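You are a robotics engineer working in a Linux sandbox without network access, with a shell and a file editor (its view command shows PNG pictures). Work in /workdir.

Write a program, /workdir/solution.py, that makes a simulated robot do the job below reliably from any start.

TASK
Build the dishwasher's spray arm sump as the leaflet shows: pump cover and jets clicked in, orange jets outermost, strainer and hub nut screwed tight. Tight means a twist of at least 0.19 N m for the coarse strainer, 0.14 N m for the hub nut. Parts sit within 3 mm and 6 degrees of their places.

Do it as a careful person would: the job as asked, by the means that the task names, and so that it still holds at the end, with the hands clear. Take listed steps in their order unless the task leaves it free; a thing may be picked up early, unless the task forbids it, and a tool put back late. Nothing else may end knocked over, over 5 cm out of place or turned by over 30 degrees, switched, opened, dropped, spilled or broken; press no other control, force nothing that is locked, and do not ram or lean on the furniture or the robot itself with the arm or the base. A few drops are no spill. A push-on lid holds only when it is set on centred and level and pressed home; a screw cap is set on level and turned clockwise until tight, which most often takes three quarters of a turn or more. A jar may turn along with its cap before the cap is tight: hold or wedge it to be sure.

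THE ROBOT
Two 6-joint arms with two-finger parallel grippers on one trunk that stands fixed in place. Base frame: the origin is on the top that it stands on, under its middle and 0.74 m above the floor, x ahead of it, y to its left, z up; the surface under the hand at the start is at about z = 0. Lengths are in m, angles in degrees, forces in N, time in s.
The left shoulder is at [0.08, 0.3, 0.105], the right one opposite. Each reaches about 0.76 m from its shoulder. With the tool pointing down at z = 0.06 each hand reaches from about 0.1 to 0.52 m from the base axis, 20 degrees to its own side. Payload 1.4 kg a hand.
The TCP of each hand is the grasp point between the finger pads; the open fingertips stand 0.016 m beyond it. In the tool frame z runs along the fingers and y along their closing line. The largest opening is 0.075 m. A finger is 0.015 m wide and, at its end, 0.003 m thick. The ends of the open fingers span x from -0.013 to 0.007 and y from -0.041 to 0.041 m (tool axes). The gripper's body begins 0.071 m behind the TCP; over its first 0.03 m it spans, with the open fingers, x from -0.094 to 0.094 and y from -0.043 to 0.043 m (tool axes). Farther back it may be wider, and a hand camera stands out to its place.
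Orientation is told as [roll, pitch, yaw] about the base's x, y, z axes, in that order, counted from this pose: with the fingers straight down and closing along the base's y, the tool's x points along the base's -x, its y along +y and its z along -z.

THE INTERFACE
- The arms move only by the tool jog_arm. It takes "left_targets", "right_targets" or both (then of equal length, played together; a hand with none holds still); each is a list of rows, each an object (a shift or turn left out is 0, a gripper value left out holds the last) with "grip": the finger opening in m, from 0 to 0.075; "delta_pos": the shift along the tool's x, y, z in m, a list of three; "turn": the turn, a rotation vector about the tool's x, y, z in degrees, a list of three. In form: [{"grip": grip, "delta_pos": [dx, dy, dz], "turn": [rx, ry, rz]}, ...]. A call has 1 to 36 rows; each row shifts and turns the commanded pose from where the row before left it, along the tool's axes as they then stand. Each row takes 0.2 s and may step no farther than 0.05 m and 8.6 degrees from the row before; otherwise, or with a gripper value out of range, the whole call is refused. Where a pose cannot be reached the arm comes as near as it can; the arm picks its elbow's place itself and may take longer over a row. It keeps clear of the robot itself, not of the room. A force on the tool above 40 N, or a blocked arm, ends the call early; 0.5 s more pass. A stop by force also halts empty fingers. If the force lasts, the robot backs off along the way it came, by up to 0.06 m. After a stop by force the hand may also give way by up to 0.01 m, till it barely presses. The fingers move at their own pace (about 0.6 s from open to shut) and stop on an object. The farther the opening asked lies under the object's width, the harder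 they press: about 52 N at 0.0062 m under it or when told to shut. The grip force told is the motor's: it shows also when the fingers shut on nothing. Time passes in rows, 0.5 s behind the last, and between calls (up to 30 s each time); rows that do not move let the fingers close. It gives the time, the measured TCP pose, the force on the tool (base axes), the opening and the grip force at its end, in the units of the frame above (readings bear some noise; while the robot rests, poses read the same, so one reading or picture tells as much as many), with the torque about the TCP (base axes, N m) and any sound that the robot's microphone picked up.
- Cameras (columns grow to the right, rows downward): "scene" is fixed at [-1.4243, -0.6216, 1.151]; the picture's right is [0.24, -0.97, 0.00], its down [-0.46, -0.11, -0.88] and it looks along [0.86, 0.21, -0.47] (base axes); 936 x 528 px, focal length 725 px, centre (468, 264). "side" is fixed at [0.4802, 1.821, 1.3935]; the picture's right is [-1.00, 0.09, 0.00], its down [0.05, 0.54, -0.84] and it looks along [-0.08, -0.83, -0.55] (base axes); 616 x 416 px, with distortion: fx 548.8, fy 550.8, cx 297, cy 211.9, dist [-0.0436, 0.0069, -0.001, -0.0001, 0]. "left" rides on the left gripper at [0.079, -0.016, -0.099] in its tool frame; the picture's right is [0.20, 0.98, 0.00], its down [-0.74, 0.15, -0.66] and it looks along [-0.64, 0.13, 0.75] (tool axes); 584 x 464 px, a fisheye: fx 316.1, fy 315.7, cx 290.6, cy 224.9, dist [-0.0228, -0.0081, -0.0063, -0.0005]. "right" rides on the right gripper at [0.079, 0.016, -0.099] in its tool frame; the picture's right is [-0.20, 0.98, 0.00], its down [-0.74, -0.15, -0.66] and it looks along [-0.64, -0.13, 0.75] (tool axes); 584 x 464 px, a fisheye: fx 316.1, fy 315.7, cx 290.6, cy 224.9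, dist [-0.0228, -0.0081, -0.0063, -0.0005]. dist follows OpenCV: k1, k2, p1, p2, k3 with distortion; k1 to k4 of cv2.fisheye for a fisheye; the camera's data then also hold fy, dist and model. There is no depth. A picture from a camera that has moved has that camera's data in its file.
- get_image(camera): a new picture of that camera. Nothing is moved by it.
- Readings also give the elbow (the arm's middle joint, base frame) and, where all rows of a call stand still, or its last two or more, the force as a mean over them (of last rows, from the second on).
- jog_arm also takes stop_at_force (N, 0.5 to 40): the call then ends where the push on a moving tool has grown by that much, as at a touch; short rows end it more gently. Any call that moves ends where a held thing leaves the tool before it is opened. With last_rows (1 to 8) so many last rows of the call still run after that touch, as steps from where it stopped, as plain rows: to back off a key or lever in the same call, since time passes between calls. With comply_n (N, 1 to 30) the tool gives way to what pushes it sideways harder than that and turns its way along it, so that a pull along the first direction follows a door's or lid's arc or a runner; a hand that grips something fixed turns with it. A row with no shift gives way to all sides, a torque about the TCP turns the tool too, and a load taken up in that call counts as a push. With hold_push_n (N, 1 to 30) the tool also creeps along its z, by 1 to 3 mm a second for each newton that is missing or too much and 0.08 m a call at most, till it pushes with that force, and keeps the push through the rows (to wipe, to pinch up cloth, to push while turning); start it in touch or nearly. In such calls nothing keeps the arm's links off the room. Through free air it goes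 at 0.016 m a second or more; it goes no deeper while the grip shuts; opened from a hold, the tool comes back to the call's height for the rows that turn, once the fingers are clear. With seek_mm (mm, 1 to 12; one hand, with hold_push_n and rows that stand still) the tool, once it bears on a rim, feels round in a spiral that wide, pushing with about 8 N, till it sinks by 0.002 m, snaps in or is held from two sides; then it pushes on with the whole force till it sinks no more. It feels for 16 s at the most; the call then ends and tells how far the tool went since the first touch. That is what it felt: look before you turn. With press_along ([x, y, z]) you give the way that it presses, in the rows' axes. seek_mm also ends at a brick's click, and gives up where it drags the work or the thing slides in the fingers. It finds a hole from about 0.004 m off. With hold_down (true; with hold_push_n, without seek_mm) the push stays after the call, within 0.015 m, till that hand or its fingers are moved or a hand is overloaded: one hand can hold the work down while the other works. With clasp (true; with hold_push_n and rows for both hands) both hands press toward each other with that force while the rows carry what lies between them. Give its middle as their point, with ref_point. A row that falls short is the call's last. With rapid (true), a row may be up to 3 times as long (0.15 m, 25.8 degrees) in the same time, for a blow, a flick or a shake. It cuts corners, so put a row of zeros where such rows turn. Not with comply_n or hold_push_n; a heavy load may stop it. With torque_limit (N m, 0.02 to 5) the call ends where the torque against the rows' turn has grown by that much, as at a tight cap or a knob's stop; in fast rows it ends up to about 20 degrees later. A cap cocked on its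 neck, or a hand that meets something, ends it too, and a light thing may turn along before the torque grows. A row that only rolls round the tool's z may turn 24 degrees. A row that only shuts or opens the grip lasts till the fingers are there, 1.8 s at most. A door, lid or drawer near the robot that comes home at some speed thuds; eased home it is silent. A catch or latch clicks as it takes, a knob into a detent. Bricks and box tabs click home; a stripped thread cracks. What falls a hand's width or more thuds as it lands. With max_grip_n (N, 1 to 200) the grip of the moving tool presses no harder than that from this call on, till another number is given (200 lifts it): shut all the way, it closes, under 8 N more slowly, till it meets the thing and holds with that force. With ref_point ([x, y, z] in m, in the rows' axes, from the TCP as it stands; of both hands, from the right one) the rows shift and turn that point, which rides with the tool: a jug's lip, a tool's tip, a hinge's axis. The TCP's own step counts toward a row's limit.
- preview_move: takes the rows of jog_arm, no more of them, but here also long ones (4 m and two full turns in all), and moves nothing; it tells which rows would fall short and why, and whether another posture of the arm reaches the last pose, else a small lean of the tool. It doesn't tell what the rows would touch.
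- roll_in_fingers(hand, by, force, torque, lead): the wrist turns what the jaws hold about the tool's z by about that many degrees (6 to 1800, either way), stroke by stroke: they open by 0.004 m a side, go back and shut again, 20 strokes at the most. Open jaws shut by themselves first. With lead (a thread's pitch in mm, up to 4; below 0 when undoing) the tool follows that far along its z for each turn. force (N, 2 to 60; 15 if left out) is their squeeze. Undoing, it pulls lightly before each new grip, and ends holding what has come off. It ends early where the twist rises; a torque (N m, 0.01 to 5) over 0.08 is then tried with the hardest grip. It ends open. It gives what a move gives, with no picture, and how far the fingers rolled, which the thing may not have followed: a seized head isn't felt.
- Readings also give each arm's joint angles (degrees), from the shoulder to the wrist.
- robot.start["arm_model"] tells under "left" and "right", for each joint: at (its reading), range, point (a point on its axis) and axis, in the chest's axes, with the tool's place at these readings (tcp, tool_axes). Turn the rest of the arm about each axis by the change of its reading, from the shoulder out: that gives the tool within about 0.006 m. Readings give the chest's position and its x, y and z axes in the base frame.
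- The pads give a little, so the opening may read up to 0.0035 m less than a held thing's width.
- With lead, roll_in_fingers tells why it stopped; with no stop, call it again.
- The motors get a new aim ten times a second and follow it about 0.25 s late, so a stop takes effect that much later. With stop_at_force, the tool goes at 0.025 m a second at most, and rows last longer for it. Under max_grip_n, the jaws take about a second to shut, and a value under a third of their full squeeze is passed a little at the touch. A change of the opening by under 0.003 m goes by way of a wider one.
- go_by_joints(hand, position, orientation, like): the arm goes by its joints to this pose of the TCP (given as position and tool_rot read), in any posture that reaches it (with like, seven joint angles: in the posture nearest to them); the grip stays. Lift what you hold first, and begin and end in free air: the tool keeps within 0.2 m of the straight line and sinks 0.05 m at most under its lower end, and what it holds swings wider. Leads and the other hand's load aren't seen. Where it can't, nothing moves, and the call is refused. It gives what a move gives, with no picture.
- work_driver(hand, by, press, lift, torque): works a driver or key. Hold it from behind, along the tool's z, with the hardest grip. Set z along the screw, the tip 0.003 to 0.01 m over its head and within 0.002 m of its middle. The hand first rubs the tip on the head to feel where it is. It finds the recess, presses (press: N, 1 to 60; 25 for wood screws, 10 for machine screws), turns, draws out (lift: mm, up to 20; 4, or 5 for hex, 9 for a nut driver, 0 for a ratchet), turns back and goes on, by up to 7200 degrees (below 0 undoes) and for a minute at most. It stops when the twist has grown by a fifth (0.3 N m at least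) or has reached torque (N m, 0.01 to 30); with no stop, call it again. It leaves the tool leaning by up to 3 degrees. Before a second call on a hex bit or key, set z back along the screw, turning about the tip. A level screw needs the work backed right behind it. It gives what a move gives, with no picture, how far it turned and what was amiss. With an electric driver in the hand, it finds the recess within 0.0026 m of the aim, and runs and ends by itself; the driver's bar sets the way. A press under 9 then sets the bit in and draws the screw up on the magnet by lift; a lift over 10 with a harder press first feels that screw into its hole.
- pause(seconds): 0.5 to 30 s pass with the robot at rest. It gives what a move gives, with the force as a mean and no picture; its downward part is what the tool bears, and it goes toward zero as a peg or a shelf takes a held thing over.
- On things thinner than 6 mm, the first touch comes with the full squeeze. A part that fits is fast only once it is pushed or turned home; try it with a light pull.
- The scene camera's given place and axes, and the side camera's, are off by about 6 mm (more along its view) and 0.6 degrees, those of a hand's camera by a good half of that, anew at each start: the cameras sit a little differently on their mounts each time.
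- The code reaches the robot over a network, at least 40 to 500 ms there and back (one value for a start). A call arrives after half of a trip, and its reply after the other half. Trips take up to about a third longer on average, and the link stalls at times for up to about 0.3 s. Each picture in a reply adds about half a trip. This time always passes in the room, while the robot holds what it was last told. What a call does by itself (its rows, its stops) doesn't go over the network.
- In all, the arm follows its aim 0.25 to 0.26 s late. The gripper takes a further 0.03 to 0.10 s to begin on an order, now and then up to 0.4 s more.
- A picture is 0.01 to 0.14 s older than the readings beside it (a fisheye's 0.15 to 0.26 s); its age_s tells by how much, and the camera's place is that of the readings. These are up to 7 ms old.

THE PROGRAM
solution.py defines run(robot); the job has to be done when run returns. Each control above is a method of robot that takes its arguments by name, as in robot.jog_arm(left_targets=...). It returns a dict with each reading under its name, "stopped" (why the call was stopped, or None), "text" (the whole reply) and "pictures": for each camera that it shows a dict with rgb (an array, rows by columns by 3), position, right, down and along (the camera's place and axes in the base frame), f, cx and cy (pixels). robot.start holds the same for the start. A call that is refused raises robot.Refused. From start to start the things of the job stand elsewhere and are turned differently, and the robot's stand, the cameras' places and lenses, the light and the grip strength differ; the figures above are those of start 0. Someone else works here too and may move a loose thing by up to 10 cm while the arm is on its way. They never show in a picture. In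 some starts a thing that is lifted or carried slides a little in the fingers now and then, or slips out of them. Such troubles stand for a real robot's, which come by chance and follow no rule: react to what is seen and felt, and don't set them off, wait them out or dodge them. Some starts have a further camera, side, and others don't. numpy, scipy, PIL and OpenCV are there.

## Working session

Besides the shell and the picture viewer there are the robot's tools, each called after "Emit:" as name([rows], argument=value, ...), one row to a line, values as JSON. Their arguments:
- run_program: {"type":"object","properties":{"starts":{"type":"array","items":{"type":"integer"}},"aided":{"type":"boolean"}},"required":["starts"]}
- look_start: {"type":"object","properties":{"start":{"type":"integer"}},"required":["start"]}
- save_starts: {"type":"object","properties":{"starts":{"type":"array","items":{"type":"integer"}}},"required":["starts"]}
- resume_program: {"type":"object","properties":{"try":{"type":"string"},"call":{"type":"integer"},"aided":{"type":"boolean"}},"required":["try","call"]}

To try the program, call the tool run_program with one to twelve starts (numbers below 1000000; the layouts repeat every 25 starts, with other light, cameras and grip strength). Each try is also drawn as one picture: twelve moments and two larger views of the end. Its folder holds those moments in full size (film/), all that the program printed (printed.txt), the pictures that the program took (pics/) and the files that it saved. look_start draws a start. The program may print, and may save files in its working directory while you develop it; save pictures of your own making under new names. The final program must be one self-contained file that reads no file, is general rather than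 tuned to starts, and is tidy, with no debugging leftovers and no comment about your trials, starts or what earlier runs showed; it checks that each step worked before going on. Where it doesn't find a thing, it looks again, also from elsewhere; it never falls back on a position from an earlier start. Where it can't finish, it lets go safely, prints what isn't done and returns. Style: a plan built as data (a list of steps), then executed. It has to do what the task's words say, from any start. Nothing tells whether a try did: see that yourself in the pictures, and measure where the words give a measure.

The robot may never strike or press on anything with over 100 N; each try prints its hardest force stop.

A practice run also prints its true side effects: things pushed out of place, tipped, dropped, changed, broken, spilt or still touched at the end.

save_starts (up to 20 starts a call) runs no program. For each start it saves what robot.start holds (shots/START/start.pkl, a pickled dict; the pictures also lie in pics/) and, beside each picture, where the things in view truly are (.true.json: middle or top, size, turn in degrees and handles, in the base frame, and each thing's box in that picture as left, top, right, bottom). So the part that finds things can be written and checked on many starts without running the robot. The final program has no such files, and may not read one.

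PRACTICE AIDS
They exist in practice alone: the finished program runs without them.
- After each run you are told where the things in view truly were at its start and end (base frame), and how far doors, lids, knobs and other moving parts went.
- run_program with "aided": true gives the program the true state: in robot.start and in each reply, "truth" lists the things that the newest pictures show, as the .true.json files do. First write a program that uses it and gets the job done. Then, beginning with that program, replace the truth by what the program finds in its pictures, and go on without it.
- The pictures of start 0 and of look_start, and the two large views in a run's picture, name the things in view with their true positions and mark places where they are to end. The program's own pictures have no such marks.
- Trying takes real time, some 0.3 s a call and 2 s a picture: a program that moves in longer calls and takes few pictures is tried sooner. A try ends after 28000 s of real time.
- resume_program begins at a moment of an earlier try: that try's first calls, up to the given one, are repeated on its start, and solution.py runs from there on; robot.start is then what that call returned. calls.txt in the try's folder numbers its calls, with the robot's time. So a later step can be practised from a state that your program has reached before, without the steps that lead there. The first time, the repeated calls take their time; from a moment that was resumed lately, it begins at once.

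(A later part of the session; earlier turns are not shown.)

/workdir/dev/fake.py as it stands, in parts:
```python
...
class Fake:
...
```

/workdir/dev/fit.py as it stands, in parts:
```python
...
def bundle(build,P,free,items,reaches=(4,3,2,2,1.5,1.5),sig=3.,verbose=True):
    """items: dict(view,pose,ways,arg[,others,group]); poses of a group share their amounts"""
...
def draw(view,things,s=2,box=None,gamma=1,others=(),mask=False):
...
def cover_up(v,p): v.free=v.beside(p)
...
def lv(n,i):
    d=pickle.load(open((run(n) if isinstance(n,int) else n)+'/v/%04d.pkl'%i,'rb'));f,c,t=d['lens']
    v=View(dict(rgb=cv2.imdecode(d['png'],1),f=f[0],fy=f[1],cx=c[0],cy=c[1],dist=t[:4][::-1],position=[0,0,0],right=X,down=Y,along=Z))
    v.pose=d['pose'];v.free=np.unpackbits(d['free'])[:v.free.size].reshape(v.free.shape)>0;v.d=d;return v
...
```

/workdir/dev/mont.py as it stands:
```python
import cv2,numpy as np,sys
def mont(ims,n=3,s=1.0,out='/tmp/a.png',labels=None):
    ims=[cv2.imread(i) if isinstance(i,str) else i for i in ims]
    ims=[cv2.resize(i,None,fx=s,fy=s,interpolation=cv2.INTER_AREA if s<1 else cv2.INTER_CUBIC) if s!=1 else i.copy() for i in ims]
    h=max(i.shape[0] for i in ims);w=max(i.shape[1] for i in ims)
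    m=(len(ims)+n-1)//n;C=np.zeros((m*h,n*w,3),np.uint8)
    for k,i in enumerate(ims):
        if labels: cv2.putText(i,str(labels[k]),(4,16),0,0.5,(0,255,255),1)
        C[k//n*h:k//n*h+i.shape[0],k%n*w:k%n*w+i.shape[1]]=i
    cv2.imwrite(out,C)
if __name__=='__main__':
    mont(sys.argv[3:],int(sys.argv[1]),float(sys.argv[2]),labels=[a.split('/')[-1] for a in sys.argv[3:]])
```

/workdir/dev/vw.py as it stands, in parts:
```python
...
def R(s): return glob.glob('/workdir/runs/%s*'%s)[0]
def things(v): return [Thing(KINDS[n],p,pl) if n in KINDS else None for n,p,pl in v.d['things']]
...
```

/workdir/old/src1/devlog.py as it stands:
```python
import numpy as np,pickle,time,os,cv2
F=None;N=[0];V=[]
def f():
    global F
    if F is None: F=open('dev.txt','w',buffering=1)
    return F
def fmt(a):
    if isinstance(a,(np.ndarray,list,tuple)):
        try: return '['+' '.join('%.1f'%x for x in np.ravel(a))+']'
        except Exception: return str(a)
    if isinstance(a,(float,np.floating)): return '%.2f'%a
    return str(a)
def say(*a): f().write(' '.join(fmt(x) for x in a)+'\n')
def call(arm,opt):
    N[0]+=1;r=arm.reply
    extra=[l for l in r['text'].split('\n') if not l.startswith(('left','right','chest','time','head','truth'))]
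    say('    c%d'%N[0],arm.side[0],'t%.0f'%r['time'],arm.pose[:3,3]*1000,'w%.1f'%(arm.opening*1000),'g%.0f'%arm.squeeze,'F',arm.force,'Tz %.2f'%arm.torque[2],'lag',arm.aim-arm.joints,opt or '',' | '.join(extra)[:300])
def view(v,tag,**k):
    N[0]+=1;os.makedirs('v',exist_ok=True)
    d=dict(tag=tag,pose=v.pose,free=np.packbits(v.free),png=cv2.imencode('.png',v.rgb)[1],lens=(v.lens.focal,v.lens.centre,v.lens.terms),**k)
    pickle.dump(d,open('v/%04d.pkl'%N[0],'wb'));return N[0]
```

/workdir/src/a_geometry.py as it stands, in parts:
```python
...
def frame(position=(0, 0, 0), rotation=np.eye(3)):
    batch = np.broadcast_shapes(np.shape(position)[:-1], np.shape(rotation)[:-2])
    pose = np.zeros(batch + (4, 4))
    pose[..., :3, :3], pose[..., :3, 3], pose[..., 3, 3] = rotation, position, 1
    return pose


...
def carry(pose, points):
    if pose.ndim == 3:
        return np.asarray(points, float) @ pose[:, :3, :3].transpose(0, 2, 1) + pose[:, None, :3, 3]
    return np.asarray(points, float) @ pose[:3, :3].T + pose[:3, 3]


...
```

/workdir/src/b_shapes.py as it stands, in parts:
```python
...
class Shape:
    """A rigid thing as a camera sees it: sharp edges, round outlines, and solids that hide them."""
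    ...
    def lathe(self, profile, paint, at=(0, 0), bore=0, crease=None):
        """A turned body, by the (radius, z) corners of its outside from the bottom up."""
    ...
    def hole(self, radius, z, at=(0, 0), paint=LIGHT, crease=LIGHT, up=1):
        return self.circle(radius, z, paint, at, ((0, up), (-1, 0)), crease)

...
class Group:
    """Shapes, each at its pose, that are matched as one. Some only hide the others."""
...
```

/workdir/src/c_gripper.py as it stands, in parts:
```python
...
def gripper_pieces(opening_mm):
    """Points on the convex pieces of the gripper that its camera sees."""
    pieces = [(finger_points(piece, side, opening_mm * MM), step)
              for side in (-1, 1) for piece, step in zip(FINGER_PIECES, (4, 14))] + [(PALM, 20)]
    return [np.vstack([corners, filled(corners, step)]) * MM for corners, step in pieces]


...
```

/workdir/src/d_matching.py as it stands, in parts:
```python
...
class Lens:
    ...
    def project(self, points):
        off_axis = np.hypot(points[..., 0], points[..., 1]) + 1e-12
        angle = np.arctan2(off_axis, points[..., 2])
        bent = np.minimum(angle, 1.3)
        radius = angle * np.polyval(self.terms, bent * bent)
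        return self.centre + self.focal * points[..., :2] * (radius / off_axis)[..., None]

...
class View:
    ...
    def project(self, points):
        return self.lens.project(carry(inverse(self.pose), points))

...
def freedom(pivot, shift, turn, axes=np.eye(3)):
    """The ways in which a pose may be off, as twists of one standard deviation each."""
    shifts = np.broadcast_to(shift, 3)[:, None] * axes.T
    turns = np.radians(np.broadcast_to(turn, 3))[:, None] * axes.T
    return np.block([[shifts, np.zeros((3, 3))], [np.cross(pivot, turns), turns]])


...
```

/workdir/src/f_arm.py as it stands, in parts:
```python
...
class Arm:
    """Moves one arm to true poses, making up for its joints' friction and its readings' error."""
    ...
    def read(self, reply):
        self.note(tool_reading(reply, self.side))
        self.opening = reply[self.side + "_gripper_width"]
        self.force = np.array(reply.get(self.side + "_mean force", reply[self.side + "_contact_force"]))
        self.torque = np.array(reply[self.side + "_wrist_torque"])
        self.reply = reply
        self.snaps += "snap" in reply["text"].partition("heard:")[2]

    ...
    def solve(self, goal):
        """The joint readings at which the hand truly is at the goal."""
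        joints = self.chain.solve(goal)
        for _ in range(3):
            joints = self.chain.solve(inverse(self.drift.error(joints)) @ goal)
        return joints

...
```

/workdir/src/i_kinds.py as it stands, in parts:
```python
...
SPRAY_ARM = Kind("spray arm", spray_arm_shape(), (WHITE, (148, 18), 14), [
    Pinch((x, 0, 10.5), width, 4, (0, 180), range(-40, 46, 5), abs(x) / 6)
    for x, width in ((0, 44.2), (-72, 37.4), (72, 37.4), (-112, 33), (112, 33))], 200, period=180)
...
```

```bash
cd /workdir; cat > /tmp/q.py <<'E'
from vw import *
from fake import Fake
from f_arm import *
a=Arm(Fake(0),'right');print(a.chain.low.round(),a.chain.high.round(),a.chain.links,a.chain.wrist)
r=R('015_start88')
for n in (1544,1551,1557,1563,1571,1583,1585,1591,1599,1610,1614):
    v=lv(r,n);T=v.d['tool'];print(n,v.d['joints'].round(1),(T[:3,3]*1000).round(1),T[:3,2].round(2),'truejoints',a.chain.solve(T).round(1))
E
dev/py /tmp/q.py; grep -n "c1572" runs/015_start88/dev.txt | cut -c1-500
```

```text
[-148.  -88.    8.  -74.  -88. -118.] [173. 118. 161. 102.  88. 118.] [0.3 0.3 0.1] [-0.  -0.  -0.2]
1544 [ 27.1  34.7  32.4  94.1 -11.7 -33. ] [ 454.5 -102.   181.4] [ 0.4 -0.1 -0.9] truejoints [ 28.8  32.   36.5  91.7 -13.4 -31.3]
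1551 [ 26.3  31.8  41.7  88.7 -14.6 -44. ] [ 457.3 -108.2  162.2] [ 0.4 -0.1 -0.9] truejoints [ 28.2  29.4  45.2  86.4 -16.3 -42.3]
1557 [ 27.2  31.1  42.5  87.3 -14.5 -38.4] [ 456.8 -106.7  164.7] [ 0.4 -0.1 -0.9] truejoints [ 28.8  28.8  45.9  85.1 -16.4 -36.7]
1563 [ 24.1  41.   25.4  99.4  -5.  -29. ] [ 458.8 -107.4  163.5] [ 0.3  0.  -1. ] truejoints [ 25.8  37.7  30.6  96.2  -6.9 -27.5]
1571 [ 23.9  41.7  25.6  99.3  -2.9 -20.2] [ 457.5 -108.4  157.1] [ 0.3  0.  -1. ] truejoints [ 25.7  38.5  30.9  96.   -4.7 -18.7]
1583 [ 24.7  37.8  33.6  92.8  -5.1 -21.3] [ 460.2 -108.2  153.4] [ 0.3  0.  -0.9] truejoints [ 26.3  34.9  37.9  90.   -6.9 -19.7]
1585 [ 24.6  49.    9.6 100.7  -6.7 -33.8] [493.1 -87.2 173.1] [ 0.4  0.  -0.9] truejoints [ 26.3  43.6  19.1  95.2  -8.4 -32. ]
1591 [ 24.1  40.9  27.5  98.   -6.5 -31.1] [ 461.2 -107.4  155. ] [ 0.3 -0.  -1. ] truejoints [ 25.9  37.9  32.4  94.8  -8.2 -29.6]
1599 [ 23.8  39.9  28.3  98.3  -7.4 -36.4] [ 459.5 -110.5  159.1] [ 0.3 -0.  -1. ] truejoints [ 25.5  36.9  33.1  95.3  -9.  -34.8]
1610 [ 23.9  46.5  29.4 100.6  -7.4 -39.5] [ 451.2 -112.7  105.4] [ 0.1 -0.1 -1. ] truejoints [ 25.5  43.2  34.7  97.2  -9.1 -38.1]
1614 [ 24.3  50.6  14.3 101.2  -6.8 -40.2] [486.7 -91.7 137.6] [ 0.3 -0.  -0.9] truejoints [ 25.8  46.1  22.4  96.4  -8.6 -38.6]
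3118:    c1572 r t2388 [456.1 -108.9 145.4] w14.5 g34 F [4.0 1.3 10.2] T[-0.20 0.01 -0.06] lag [-0.7 15.7 -30.0 23.9 1.3 1.2] {'hold_push_n': 15, 'seek_mm': 3} the right tool went since the first touch: [-0.0001, 0.0002, -0.0014] | hardest press of base, trunk or arm so far: 46 N | stops so far: 2
```

```bash
cd /workdir; for s in 75 76 83 88 97; do echo "# $s"; awk '/=====/{st=$2" "$3" "$4} /SLID/{sl=1} /^  hold/{h=$0} /^  look/{if(sl){sub(/.*TRUE/,"TRUE",$0); print st, h, $0}; sl=0}' runs/015_start$s/dev.txt | sed 's/ turn \[[^]]*\]//' | cut -c1-170; done; dev/py vw.py 015_start88 1542 1544 1551 1557 z
```

```text
# 75
insert steel screen   hold 0.83 215 0.83 215 centre [-2.6 0.2 9.6] TRUE [367.0 191.0 47.0] tilt 2 yaw 0.0 err [24.0 -5.0 -0.9]
insert steel screen   hold 0.81 183 0.81 183 centre [-2.0 0.1 8.6] TRUE [434.0 -157.0 86.0] tilt 4 yaw -90.0 err [2.0 -10.3 -2.1]
insert fine filter   hold 0.57 67 0.57 67 centre [-1.0 -0.1 9.2] TRUE [421.0 -85.0 58.0] tilt 1 yaw -89.0 err [7.4 -9.5 -2.6]
screw coarse strainer   hold 0.58 48 0.58 48 centre [1.4 0.7 6.5] TRUE [421.0 -86.0 85.0] tilt 1 yaw 159.0 err [6.8 -7.4 1.8]
# 76
insert steel screen   hold 0.74 194 0.74 194 centre [-2.1 0.1 11.5] TRUE [425.0 -155.0 175.0] tilt 2 yaw -89.0 err [-0.4 -4.0 -1.1]
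insert fine filter   hold 0.64 78 0.64 78 centre [-3.1 0.1 9.5] TRUE [421.0 -86.0 62.0] tilt 1 yaw -75.0 err [1.0 -4.1 -1.4]
insert fine filter   hold 0.66 77 0.66 77 centre [-3.0 0.1 9.3] TRUE [421.0 -86.0 59.0] tilt 2 yaw -74.0 err [0.6 -3.9 -1.7]
# 83
click pump cover   hold 0.70 67 0.70 67 centre [-0.8 -0.2 9.4] TRUE [398.0 -380.0 39.0] tilt 1 yaw -98.0 err [-7.9 -9.3 -0.4]
insert thrust washer   hold 0.53 39 0.53 39 centre [1.1 0.1 13.1] TRUE [460.0 -161.0 164.0] tilt 1 yaw -78.0 err [2.0 -10.6 -0.5]
click blue jet   hold 0.69 16 0.69 16 centre [-1.1 -0.0 11.9] TRUE [323.0 -451.0 48.0] tilt 0 yaw -89.0 err [-10.0 -3.7 0.1]
# 88
insert steel screen   hold 0.84 220 0.84 220 centre [-1.5 -0.0 9.8] TRUE [370.0 192.0 47.0] tilt 2 yaw 0.0 err [-11.3 3.2 -1.2]
click blue jet   hold 0.70 14 0.70 14 centre [-1.9 0.0 12.4] TRUE [468.0 -109.0 151.0] tilt 0 yaw -86.0 err [-3.3 0.7 -1.5]
click blue jet   hold 0.68 16 0.68 16 centre [-0.7 0.0 12.0] TRUE [263.0 -451.0 46.0] tilt 0 yaw -90.0 err [-2.0 -2.0 0.7]
# 97
screw coarse strainer   hold 0.61 70 0.61 70 centre [-3.1 -0.2 11.2] TRUE [461.0 -467.0 63.0] tilt 1 yaw -123.0 err [-4.3 -2.0 1.3]
insert thrust washer   hold 0.60 26 0.60 26 centre [-0.3 0.2 15.2] TRUE [463.0 -160.0 116.0] tilt 5 yaw -72.0 err [-4.2 -2.2 -1.7]
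click blue jet   hold 0.71 16 0.71 16 centre [-0.6 -0.1 12.8] TRUE [262.0 -449.0 46.0] tilt 0 yaw -90.0 err [-4.8 -4.1 -1.2]
```

View /tmp/a.png

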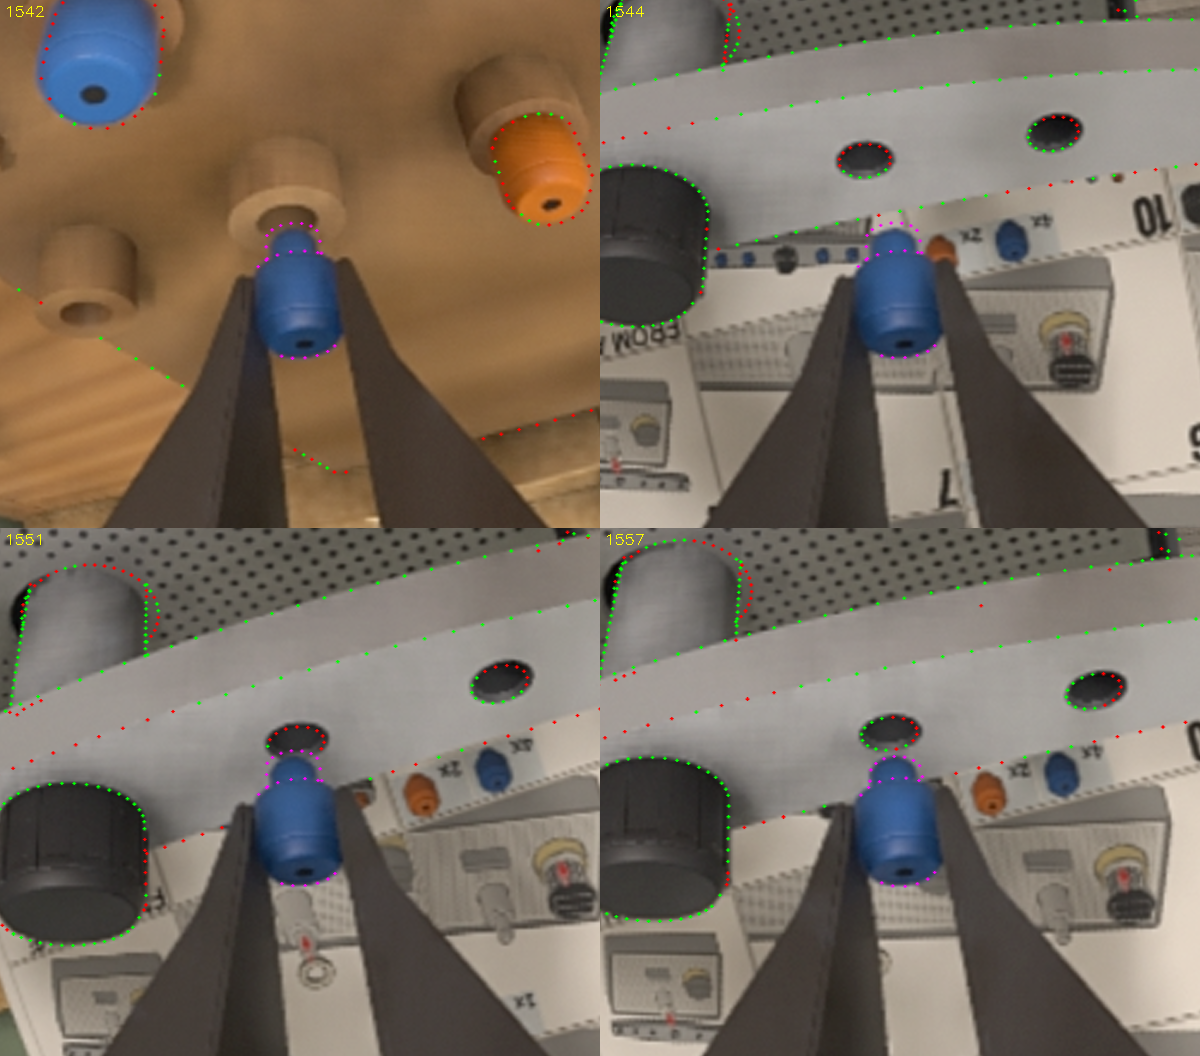

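```bash
cd /workdir; cat dev/fit.py | head -70; cat > /tmp/q.py <<'E'
from vw import *
r=R('015_start88')
ims=[]
for rr,n in (('015_start88',1544),('015_start88',1538),('015_start83',2038),('015_start97',2202)):
    import os
    ns=sorted(int(f[:4]) for f in os.listdir(R(rr)+'/v'));n=min(ns,key=lambda k:abs(k-n))
    v=lv(R(rr),n);ims.append(cv2.resize(v.rgb[150:235,255:335],None,fx=7,fy=7,interpolation=cv2.INTER_CUBIC))
mont(ims,2)
E
dev/py /tmp/q.py
```

```text
"""offline: fit model sizes and per-view poses to pictures"""
import sys;sys.path.insert(0,'/workdir/src')
from ld import *
from d_matching import *
def vis_mask(view,shape,pose,others=()):
    eye=carry(inverse(pose),view.eye);e=shape.edges(eye);pts=carry(pose,e.point)
    keep=view.shows(view.project(pts))&~shape.hides(e.point,eye)
    for o,op in others: keep&=~o.hides(carry(inverse(op),pts),carry(inverse(op),view.eye),.0003)
    return e,keep,eye
def bundle(build,P,free,items,reaches=(4,3,2,2,1.5,1.5),sig=3.,verbose=True):
    """items: dict(view,pose,ways,arg[,others,group]); poses of a group share their amounts"""
    P=dict(P);P0=dict(P);n=len(free);off={};N=n
    for i,it in enumerate(items):
        g=it.setdefault('group',('own',i))
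        if g not in off: off[g]=N;N+=len(it['ways'])
    am=np.zeros(N)
    for reach in reaches:
        cache={};Js=[];os_=[];cs=[]
        for it in items:
            a=it.get('arg');o=off[it['group']];k=len(it['ways'])
            if a not in cache: cache[a]=[build(P,a)]+[build({**P,f:P[f]+1e-3},a) for f in free]
            sh=cache[a];now=screw(am[o:o+k]@it['ways'])@it['pose'];v=it['view'];it['now']=now
            e,keep,eye=vis_mask(v,sh[0],now,it.get('others',()))
            it['n']=keep.sum()
            if not keep.any(): continue
            ek=Edges(*(c[keep] for c in e));px,nr=v.trace(ek,now);of,cl=v.find(px,nr,ek.paint,reach)
            J=np.zeros((len(px),N));J[:,o:o+k]=(pixel_motion(v,carry(now,ek.point),it['ways'])*nr).sum(2).T
            for j in range(n):
                e2=sh[1+j].edges(eye)
                if len(e2.point)==len(e.point): J[:,j]=((v.project(carry(now,e2.point[keep]))-px)*nr).sum(1)/1e-3*sig
            Js.append(J);os_.append(of);cs.append(cl);it['sup']=(np.minimum(2*cl,1)*np.exp(-of**2/2)).mean()
        J,of,cl=map(np.concatenate,(Js,os_,cs));left=of
        for _ in range(4):
            w=cl/(1+(left/(.45*reach))**2)**2/(.6*reach)**2
            H=J.T@(J*w[:,None])+np.eye(N);st=np.linalg.solve(H,J.T@(w*of)-am);left=of-J@st
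        am+=st
        for j,f in enumerate(free): P[f]=P0[f]+am[j]*sig
    sd=np.sqrt(np.diag(np.linalg.inv(H)))
    for it in items:
        o=off[it['group']];it['am']=am[o:o+len(it['ways'])];it['now']=screw(it['am']@it['ways'])@it['pose']
    if verbose: print(' '.join('%s=%.2f(%.2f)'%(f,P[f],sd[j]*sig) for j,f in enumerate(free)));print('support',np.round([it.get('sup',0) for it in items],2).tolist()[:70])
    return P
def draw(view,things,s=2,box=None,gamma=1,others=(),mask=False):
    im=view.rgb[...,::-1].copy()
    if gamma!=1: im=(255*(im/255.)**gamma).astype(np.uint8)
    if mask: im[~view.free]=im[~view.free]//2+np.array([60,0,60],np.uint8)
    im=cv2.resize(im,None,fx=s,fy=s,interpolation=cv2.INTER_CUBIC)
    for shape,pose in things:
        e=view.visible(shape,pose,others)
        if not len(e.point): continue
        px,nr=view.trace(e,pose);of,cl=view.find(px,nr,e.paint,1.5)
        for p,o,c in zip(px,of,cl):
            cv2.circle(im,tuple(int(round(((q+.5)*s-.5)*16)) for q in p),18,(0,255,0) if c>.2 and abs(o)<1 else (0,0,255),-1,cv2.LINE_AA,4)
    if box is not None:
        x0,y0,x1,y1=[int(max(0,b)*s) for b in box];im=im[y0:y1,x0:x1]
    return np.ascontiguousarray(im)
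DOWN=np.diag([-1.,1,-1])
def tool(r,h): return frame(r[h+'_position'],Rotation.from_euler('xyz',r[h+'_tool_rot'],degrees=True).as_matrix()@DOWN)
from c_gripper import *
def cover_up(v,p): v.free=v.beside(p)
def mount_of(pic,r,h):
    v=View(pic);v.pose=inverse(tool(r,h))@v.pose
    m=search(v,finger_shape(r[h+'_gripper_width']),np.eye(4),freedom(v.eye,.004,.3))
    return inverse(m.pose)@v.pose
def views(n,start):
    st,S=shots(n);s0=pickle.load(open(f'/workdir/shots/{start}/start.pkl','rb'))
    M={h:mount_of(s0['pictures'][h],s0,h) for h in('left','right')}
    for s in S:
        h=s['h']
        if h not in M: continue
```

View /tmp/a.png

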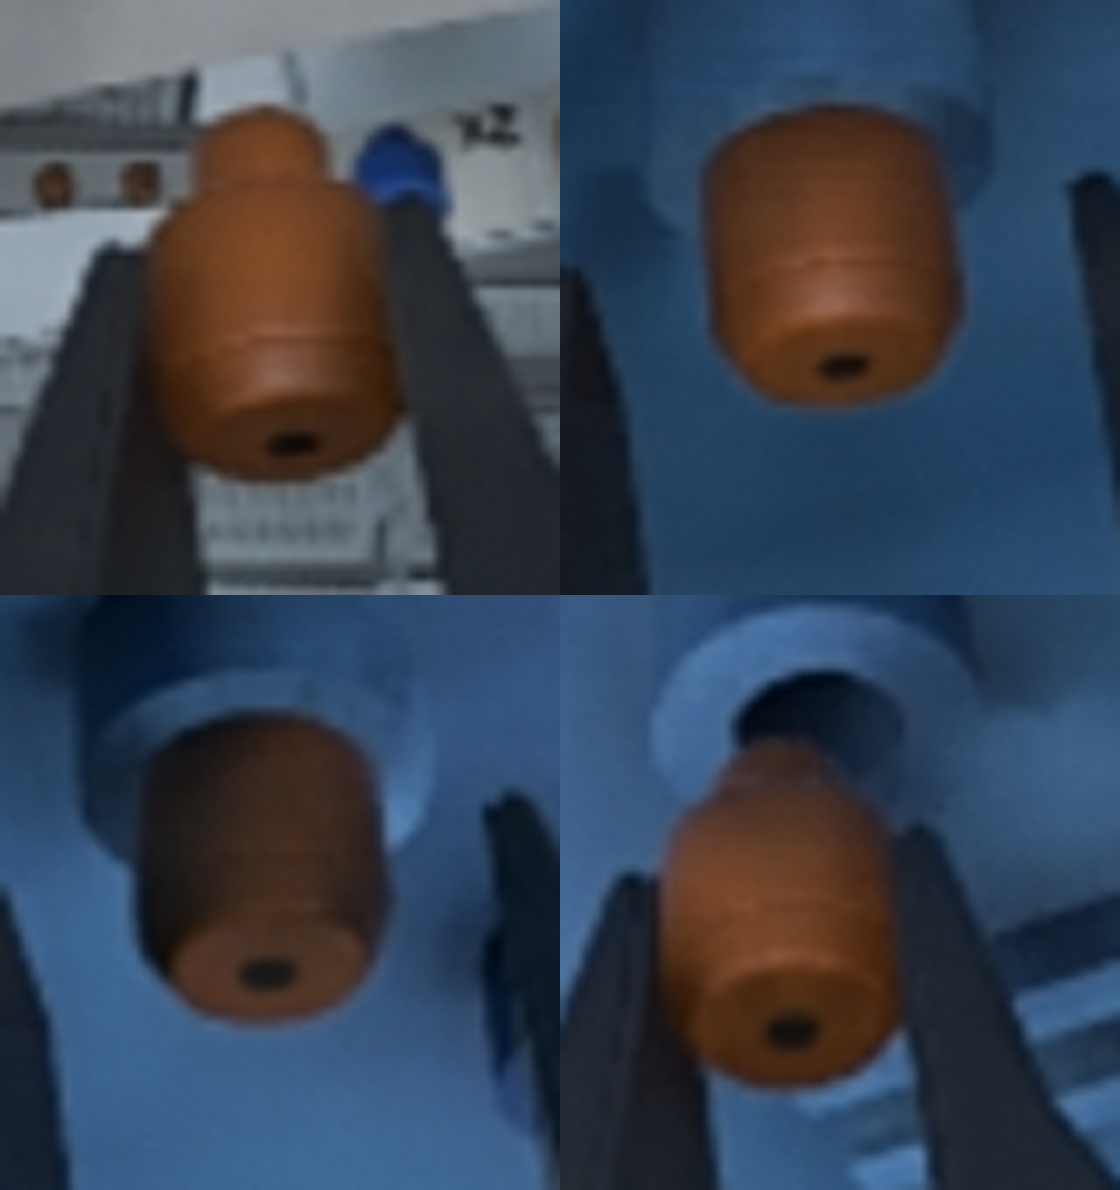

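```bash
cd /workdir; cat > /tmp/q.py <<'E'
from vw import *
import os
items=[]
for rr in ('015_start88','015_start83','015_start97','014_start55','014_start56','014_start57'):
    try: r=R(rr)
    except: continue
    for n in sorted(int(f[:4]) for f in os.listdir(r+'/v'))[-130:]:
        v=lv(r,n);T=things(v);h=v.d['held']
        if h is not None and 'jet' in T[h].kind.name:
            t=T[h];c=[x for x in v.d['truth'] or [] if 'jet' in x['name']]
            if not c: continue
            x=min(c,key=lambda x:np.linalg.norm(x['centre']-t.middle))
            if x['tilt']>1: continue
            v.free[:]=True;cover_up(v,[carry(v.d['tool'],p) for p in gripper_pieces(round(v.d['opening']/MM))])
            items.append(dict(view=v,pose=frame(t.middle-t.kind.middle),ways=freedom(t.middle,(.001,.001,.001),1),arg=t.kind.patch[0],others=[(Group([q.solid for i,q in enumerate(T) if q and i!=h and q.kind is SPRAY_ARM and q.placed]or[(Shape(),np.eye(4))]),np.eye(4))]))
        elif h is None:
            for t in T:
                if t and 'jet' in t.kind.name and not t.placed and np.linalg.norm(t.middle-v.eye)<.17:
                    items.append(dict(view=v,pose=frame(t.middle-t.kind.middle),ways=freedom(t.middle,.0015,.3),arg=t.kind.patch[0],others=[(Group([q.solid for q in T if q and q is not t]),np.eye(4))]))
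print(len(items))
def build(P,paint):
    return Shape().lathe([(P['rf'],0),(P['rs'],P['zt']),(P['rs'],P['zb']),(P['rb'],P['zb']),(P['rb'],P['zc']),(P['rt'],22)],paint).hole(P['rn'],22)
P=dict(rf=2.5,rs=4.6,zt=3.,zb=8.,rb=7.6,zc=18.,rt=5.8,rn=1.7)
P=bundle(build,P,list(P),items,sig=1.5)
held=[it for it in items if it['view'].d['held'] is not None][:9]
mont([draw(it['view'],[(build(P,it['arg']),it['now'])],5,(250,145,340,235)) for it in held],3)
E
dev/py /tmp/q.py
```

```text
162
rf=3.51(0.12) rs=4.52(0.13) zt=2.29(0.58) zb=8.00(0.06) rb=7.76(0.02) zc=18.73(0.10) rt=5.67(0.04) rn=1.59(0.02)
support [0.94, 0.0, 0.0, 0.92, 0.0, 0.97, 0.0, 0.0, 0.0, 0.86, 0.0, 0.0, 0.0, 0.0, 0.0, 0.0, 0.0, 0.94, 0.96, 0.99, 0.98, 0.98, 0.96, 0.97, 0.96, 0.98, 0.98, 0.98, 0.79, 0.98, 0.94, 0.91, 0.89, 0.89, 0.99, 0.98, 0.96, 0.96, 0.97, 0.92, 0.96, 0.9, 0.9, 0.97, 0.33, 0.34, 0.96, 0.0, 0.97, 0.97, 0.96, 0.0, 0.96, 0.94, 0.9, 0.0, 0.0, 0.0, 0.0, 0.0, 0.0, 0.0, 0.0, 0.0, 0.0, 0.0, 0.0, 0.0, 0.98, 0.98]
```

View /tmp/a.png

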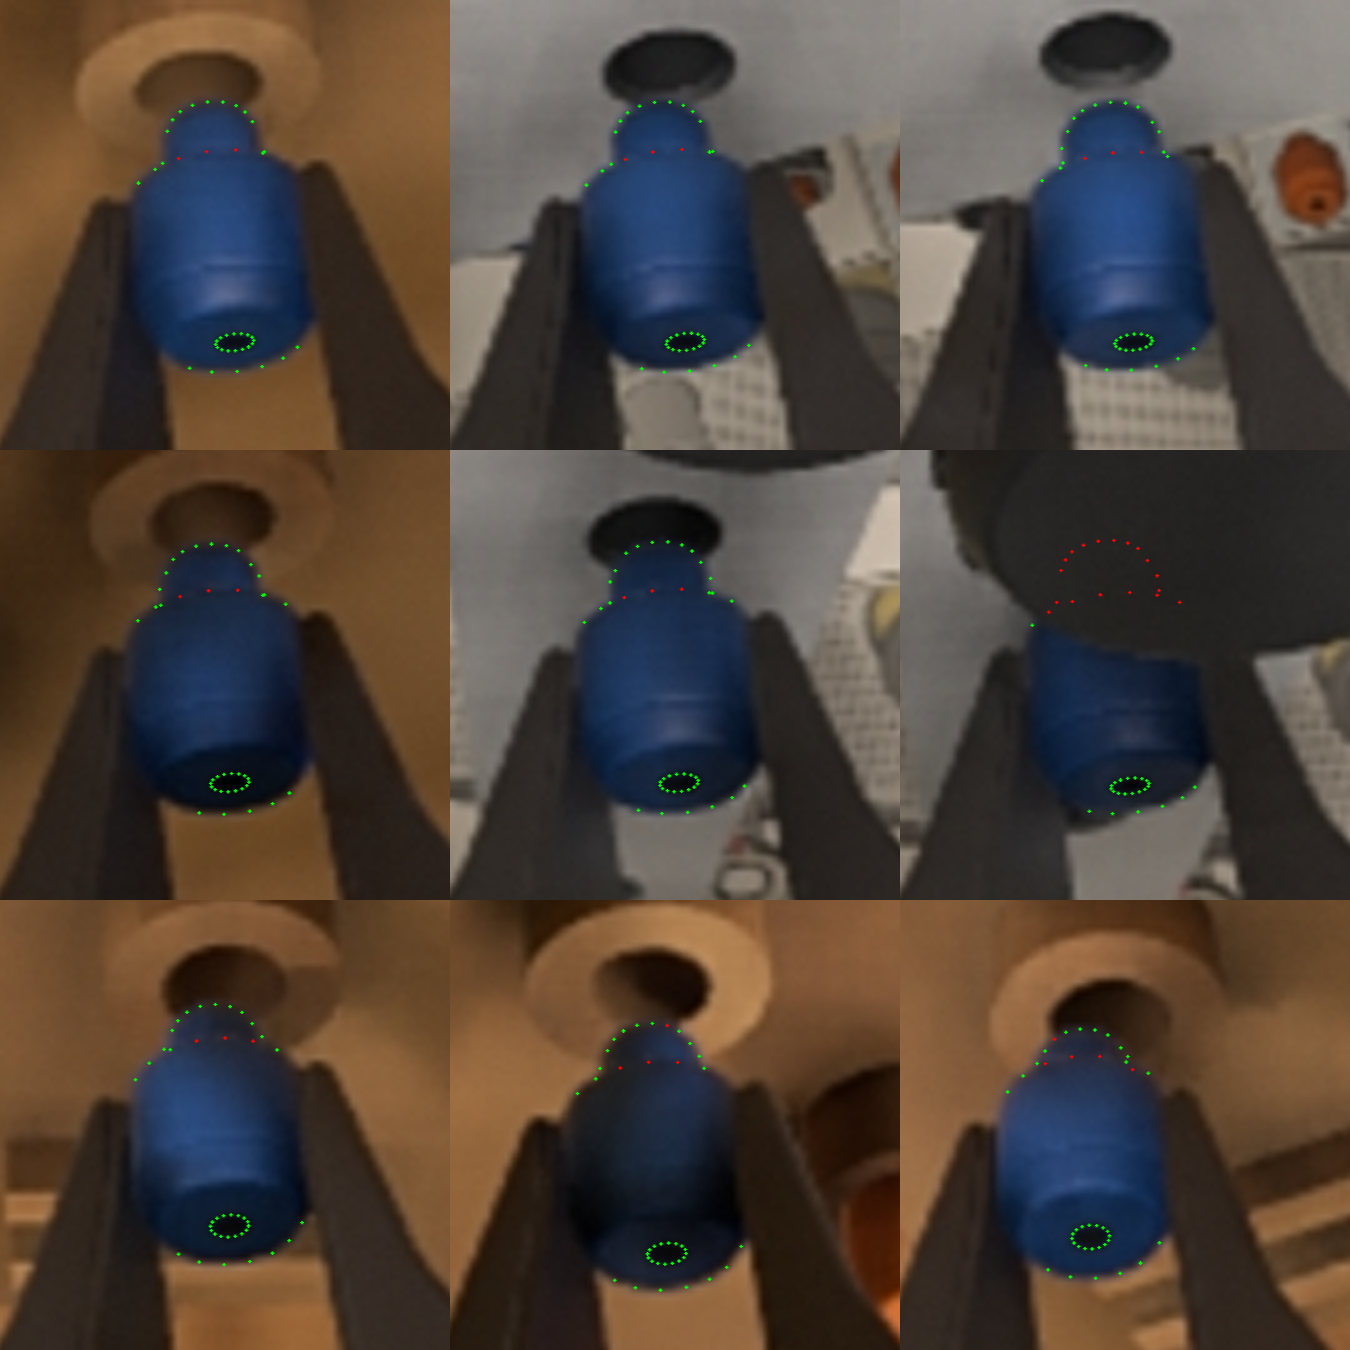

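```bash
cd /workdir; cat > dev/lg <<'E'
#!/bin/bash
# lg run from-pattern [to-pattern] : compact log; M=1 keeps miss lines and plain calls
awk -v a="$2" -v b="${3:-@@@@}" '$0~b&&on&&NR>s{print;exit} $0~a&&!on{on=1;s=NR} on' /workdir/runs/$1*/dev.txt | sed -E 's/hardest press[^|]*(\| stops so far: [0-9]+)?//' | if [ -z "$M" ]; then grep -vE "^    c[0-9]+ .*lag \[[^]]*\] *$|^  option|^  miss|spot |  tilt |confirm "; else cat; fi | sed -e 's/ resid \[[^]]*\]//' -e 's/ lag \[[^]]*\]//' -e 's/ T\[[^]]*\]//' -e 's/ way \[.*//' -e 's/\.0\([] ]\)/\1/g' -e 's/  */ /g' | cut -c1-${W:-200}
E
M=1 dev/lg 015_start75 "insert impeller 0" TROUBLE; echo; M=1 dev/lg 015_start83 "insert fine filter 0" TROUBLE | tail -14;  echo; M=1 dev/lg 015_start88 "insert thrust washer 0" TROUBLE | tail -16
```

```text
===== insert impeller 0
 option 14.00 96 96 57.71 57.82
 option 34.50 28 0 42.87 -inf
 option 34.50 28 0 30.87 -inf
grasp impeller width 14.00 tool z [-0.7 -18.5 -98.3] joints [-38.7 45.2 47.5 80.9 -8.6 -50.8]
 c48 r t86 [423.7 -575.1 128.7] w27.7 g0 F [-9.1 6.5 -4.8] 
 look 49 0.80 70 moved [-0.4 1.4 -0.4] [0.2 0.1 0] 
 sight impeller 0.78 65 by [0.3 0.5 -0] [0 -0.1 0.1] at [423.9 -581.8 13.9] TRUE [449 -573 12] tilt 0 yaw -71 err [-25.4 -9.4 1.9]
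 c50 r t88 [426.8 -576.2 60.2] w27.7 g0 F [0.4 -0.9 2.9] 
 look 51 0.97 34 moved [-1.6 0.9 -2.5] [0.3 0.4 -0.1] 
 sight impeller 0.76 62 by [0.8 -0.8 -1.7] [0 -0 0] at [424.7 -582.7 12.1] TRUE [449 -573 12] tilt 0 yaw -71 err [-25.1 -8.8 1.9]
 miss [-2.6 0.2 -7.5 -0.4 0.7 0.2]
 c52 r t90 [424.4 -576.2 51.6] w27.7 g0 F [0.2 -1 3.1] 
 miss [0.6 -0.8 -1.5 -0.6 -0.2 0.2]
 c53 r t92 [425.8 -579.8 35.9] w27.7 g0 F [5.7 -3.9 1.9] 
 look 54 0.96 30 moved [0.5 1 -0.3] [0.1 0 0.1] 
 sight impeller 0.75 61 by [-0.7 -0.2 -0] [-0 0 -0] at [424 -582.9 12.1] TRUE [449 -573 12] tilt 0 yaw -71 err [-24.3 -9.7 0.1]
 miss [-3.7 -0.2 -2.7 0 0.3 -0.3]
 c55 r t94 [425.9 -580.5 33.6] w27.7 g0 F [4.4 -3.5 2] 
 miss [-1.8 0.1 -1.2 0.1 0 -0.3]
 c56 r t95 [425.8 -580.7 33.4] w27.7 g0 F [-0.6 0.3 -0.5] 
 miss [-1.7 0.3 -1 0.1 0 -0.3]
 c57 r t96 [422.3 -578.5 28.1] w27.7 g0 F [1.5 -1 0.4] 
 miss [2 -2.1 4.3 -0.5 -0.7 -0.2]
 c58 r t97 [423.9 -582 28.4] w27.7 g0 F [4.7 -3.7 0.3] 
 miss [0.2 1.6 4 0 -0.1 -0.1]
 c59 r t98 [424.3 -582.3 28.3] w27.7 g0 F [9.1 -6.1 1.9] 
TROUBLE the fingers do not get round the impeller

 c205 r t289 [472 -367.7 92.2] w70.7 g0 F [3.6 -1 2.4] 
 look 206 0.67 125 moved [0.9 -0 0.6] [-0 -0.2 0] 
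 sight fine filter 0.59 102 by [0.1 -0.5 -0.3] [-0.1 0.1 -0.1] at [475.1 -373.7 47.7] TRUE [481 -359 49] tilt 0 yaw -90 err [-6 -14.2 -1]
 miss [-1 -3.9 -9.2 -0.3 0.8 -0.3]
 c207 r t291 [470.9 -368.5 79.6] w70.7 g0 F [2.8 -0.7 1.8] 
 miss [0.7 -3 3.5 0 0.5 -0.2]
 c208 r t292 [470.3 -371.3 79.7] w70.7 g0 F [-4.2 0.4 -1.4] 
 miss [1.3 -0.3 3.4 0 0.5 0.2]
 c209 r t293 [470.7 -371.3 81.1] w70.7 g0 F [-5.3 1.3 -3.1] 
 miss [0.9 -0.2 2 0 0.6 0.2]
 c210 r t295 [472.3 -371.6 86.6] w70.7 g0 F [-5.5 0.4 -2.9] 
 miss [-0.8 0.1 -3.5 0.1 0.9 0.2]
 c211 r t296 [472.3 -371.6 86.5] w70.7 g0 F [-6 1 -3.4] 
TROUBLE the fingers do not get round the fine filter

 look 531 0.60 107 moved [0.2 -0.4 1.8] [-0.5 -0.5 -0.3] 
 sight thrust washer 0.71 69 by [-0.4 0.3 0.4] [-0.1 0 0] at [260.7 -498.5 31.3] TRUE [263 -498 28] tilt 0 yaw -90 err [-1.9 -0.8 2.9]
 miss [-3.8 -1.5 -5 0.3 0.6 -0.1]
 c532 r t807 [262.7 -491.3 62.6] w46.5 g0 F [1 1.5 3.3] 
 miss [-2 -0.3 -0.9 -0.1 0.1 0.2]
 c533 r t809 [260.5 -492.2 59.9] w46.5 g0 F [1.1 1.4 1.9] 
 miss [0.3 0.5 1.8 -0.5 -0.5 -0.3]
 c534 r t810 [260.9 -494.1 46.6] w46.5 g0 F [1.2 0.3 2.5] 
 look 535 0.57 99 moved [0.5 0 0.8] [-0.2 -0.3 -0] 
 sight thrust washer 0.66 62 by [-0.2 0.2 -0.2] [-0.1 0 0] at [260.5 -498.3 31.1] TRUE [263 -498 28] tilt 0 yaw -90 err [-2.3 -0.5 3.3]
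 miss [-0.7 -1.2 -2.9 -0.2 -0.1 -0]
 c536 r t812 [260.7 -494.4 44.6] w46.5 g0 F [0.8 0.1 2.5] 
 miss [-0.2 -1 -0.6 -0.1 -0 0.1]
 c537 r t814 [260.7 -495 44] w40.2 g17 F [2 -0.3 3.1] {'max_grip_n': 20} 
 c538 r t815 [259.8 -494.5 42.8] w46.1 g0 F [2.1 -0.3 2.4] {'max_grip_n': 200} 
TROUBLE the jaws have not shut on the thrust washer
```

```bash
cd /workdir; dev/lg 015_start75 "screw coarse strainer 0" "screw coarse strainer 2" | grep -v "TW cmd" | cut -c1-190 | awk 'NR>14' | head -60
```

```text
 sight fine filter 0.83 97 by [-0.4 0.1 0.7] [0.1 -0.1 0] at [426.3 -94.5 56.4] TRUE [420 -87 57] tilt 0 yaw -89 err [6.7 -7.6 -1.4]
 seat off [1.3 -2.5 59.8] [-1.9 -0 -0.5]
 hold 0.58 67 0.66 77 centre [-1.5 0.4 9.6] turn [-0.4 -0.3 -0]
 look 274 0.61 189 moved [1.3 0.3 0.6] [0.1 -0.3 -0] TRUE [424 -86 124] tilt 3 yaw 155 err [4.9 -8.7 -0.7]
 sight fine filter 0.83 86 by [-0.5 -0.2 0.4] [-0 0 -0] at [425.8 -94.7 56.8] TRUE [420 -87 57] tilt 0 yaw -89 err [6.3 -7.5 -0.6]
 seat off [2.7 -1.1 45.6] [-2.1 0.8 -4.3]
 hold 0.59 69 0.53 63 centre [-1.5 0.4 9.6] turn [-0.3 -0.4 -0]
 look 280 0.63 191 moved [0.2 0.1 -0.6] [-0.1 -0 0.1] TRUE [420 -87 125] tilt 1 yaw 152 err [5 -7.9 0.1]
 sight fine filter 0.82 88 by [-0 -0.7 0] [0 -0 0] at [425.7 -95.4 56.8] TRUE [420 -87 57] tilt 0 yaw -90 err [5.8 -7.7 -0.2]
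 seat off [-0.5 0.1 47.3] [-0.7 -0.5 -7.2]
 probe got 36.14
 down 7.34
 SLID
 hold 0.58 48 0.58 48 centre [1.4 0.7 6.5] turn [0 0 0]
 look 287 0.56 167 moved [0.4 -0.1 0] [-0.1 -0.1 0] TRUE [421 -86 85] tilt 1 yaw 159 err [6.8 -7.4 1.8]
 sight fine filter 0.48 16 by [0.9 -0.3 0.2] [-0 -0 -0] at [426.6 -95.6 57.1] TRUE [421 -87 57] tilt 0 yaw -90 err [4.7 -8.4 -0.2]
 seat off [5.3 8.2 9.7] [11.5 -7.9 0.7]
 c288 r t436 [423.1 -92.8 115.2] w41.9 g34 F [-5.7 -2.7 -5.1] {'torque_limit': 0.1} 
 TW stroke -90.00 Tz 0.11 left 1.22 z 56.15
 c290 r t438 [422.8 -93.1 115.6] w55.8 g0 F [2.5 1.7 -0.2] {'max_grip_n': 200} 
 look 292 0.73 373 moved [0.5 0.9 1.1] [0.2 -0.2 0.2] 
 sight coarse strainer 0.52 58 by [-0.2 -0.4 0.9] [0.6 0.8 -1.1] at [428.9 -95.9 86.2] TRUE [421 -87 82] tilt 0 yaw 69 err [8.1 -8.4 3.3]
 AFTER -90.00 [428.9 -95.9 86.2]
grasp coarse strainer width 11.20 tool z [48.2 53.3 -69.5] joints [26.4 0.9 101.2 34.1 15.3 33.3]
 look 294 0.58 168 moved [-1.3 -0.6 -0.9] [-0.4 0.1 0.1] 
 sight coarse strainer 0.33 37 by [-3.4 -5.3 -2.2] [0.6 -0.4 5.5] at [425.5 -101.1 84] TRUE [421 -87 82] tilt 0 yaw 69 err [7.9 -8.9 4.2]
TROUBLE the coarse strainer is not where it was
===== screw coarse strainer 1
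 look 296 0.75 587 moved [0.3 0.7 1] [-0.1 -0.5 0.8] 
 look 298 0.72 313 moved [0.5 -0.2 0.4] [0.2 0 -0.3] 
 look 300 0.70 174 moved [0.4 0.3 1] [0.2 -0.1 -0.1] 
 look 302 0.83 118 moved [1 -0.3 -0.1] [-0 -0.1 -0.2] 
 look 304 0.73 283 moved [-2 1.2 0.4] [0.1 0.1 0.1] 
 look 306 0.63 139 moved [0 -2.4 0.7] [-0.4 -0.3 -0.2] 
 look 308 0.67 96 moved [0.5 0.1 -1.1] [0.1 0.1 0] 
 look 310 0.78 48 moved [-0.4 0.3 -0.4] [0.1 0 -0.1] 
 look 312 0.99 46 moved [0.3 0.3 -0.2] [0.1 -0 0.1] 
grasp coarse strainer width 11.20 tool z [48.2 53.3 -69.5] joints [26.4 0.9 101.2 34.1 15.3 33.3]
 look 315 0.62 182 moved [-1.2 -1.5 -0.4] [0.2 0.4 -0.3] 
 sight coarse strainer 0.35 39 by [-1.7 -6.1 -2.3] [-0.3 -0.1 3.2] at [427.2 -101.9 83.9] TRUE [421 -87 82] tilt 0 yaw 69 err [7.9 -8.9 4.2]
TROUBLE the coarse strainer is not where it was
===== screw coarse strainer 2
```

```bash
cd /workdir; cat > dev/heldviews.py <<'E'
"""heldviews.py kind-name [box] : montage of held views with model"""
from vw import *
import os
def held(name,runs,every=1):
    for r in sorted(sum([glob.glob('/workdir/runs/%s*'%x) for x in runs],[])):
        L=open(r+'/dev.txt').read().split('\n');ns=[];on=False
        for a,b in zip(L,L[1:]):
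            if a.startswith('====='): on=name in a
            if on and a.startswith('  hold') and b.startswith('  look'): ns.append(int(b.split()[1]))
        for n in ns[::every]:
            v=lv(r,n);T=things(v);h=v.d['held'];v.T=T;v.t=T[h];v.n=n
            v.free[:]=True;cover_up(v,[carry(v.d['tool'],p) for p in gripper_pieces(round(v.d['opening']/MM))])
            v.others=[(Group([q.solid for i,q in enumerate(T) if q and i!=h]),np.eye(4))]
            c=[x for x in v.d['truth'] or [] if name.split()[-1] in x['name']]
            v.true=min(c,key=lambda x:np.linalg.norm(x['centre']-v.t.middle)) if c else None
            yield v
if __name__=='__main__':
    ims=[]
    for name in sys.argv[1].split(','):
        V=list(held(name,['015_start75','015_start83','015_start88','015_start97']));V=[V[i] for i in np.linspace(0,len(V)-1,4).astype(int)]
        for v in V:
            c=v.project(v.t.middle);w=int(.6*316*np.ptp(v.t.kind.corners,axis=0).max()*1.35/np.linalg.norm(v.t.middle-v.eye))
            im=draw(v,[v.t.solid],340/(2*w),(max(0,c[0]-w),max(0,c[1]-w),c[0]+w,c[1]+w),.7,v.others);ims.append(cv2.resize(im,(340,340)))
    mont(ims,4)
E
dev/py heldviews.py "strainer,washer,hub nut,filter"
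```

```text
(no output)
```

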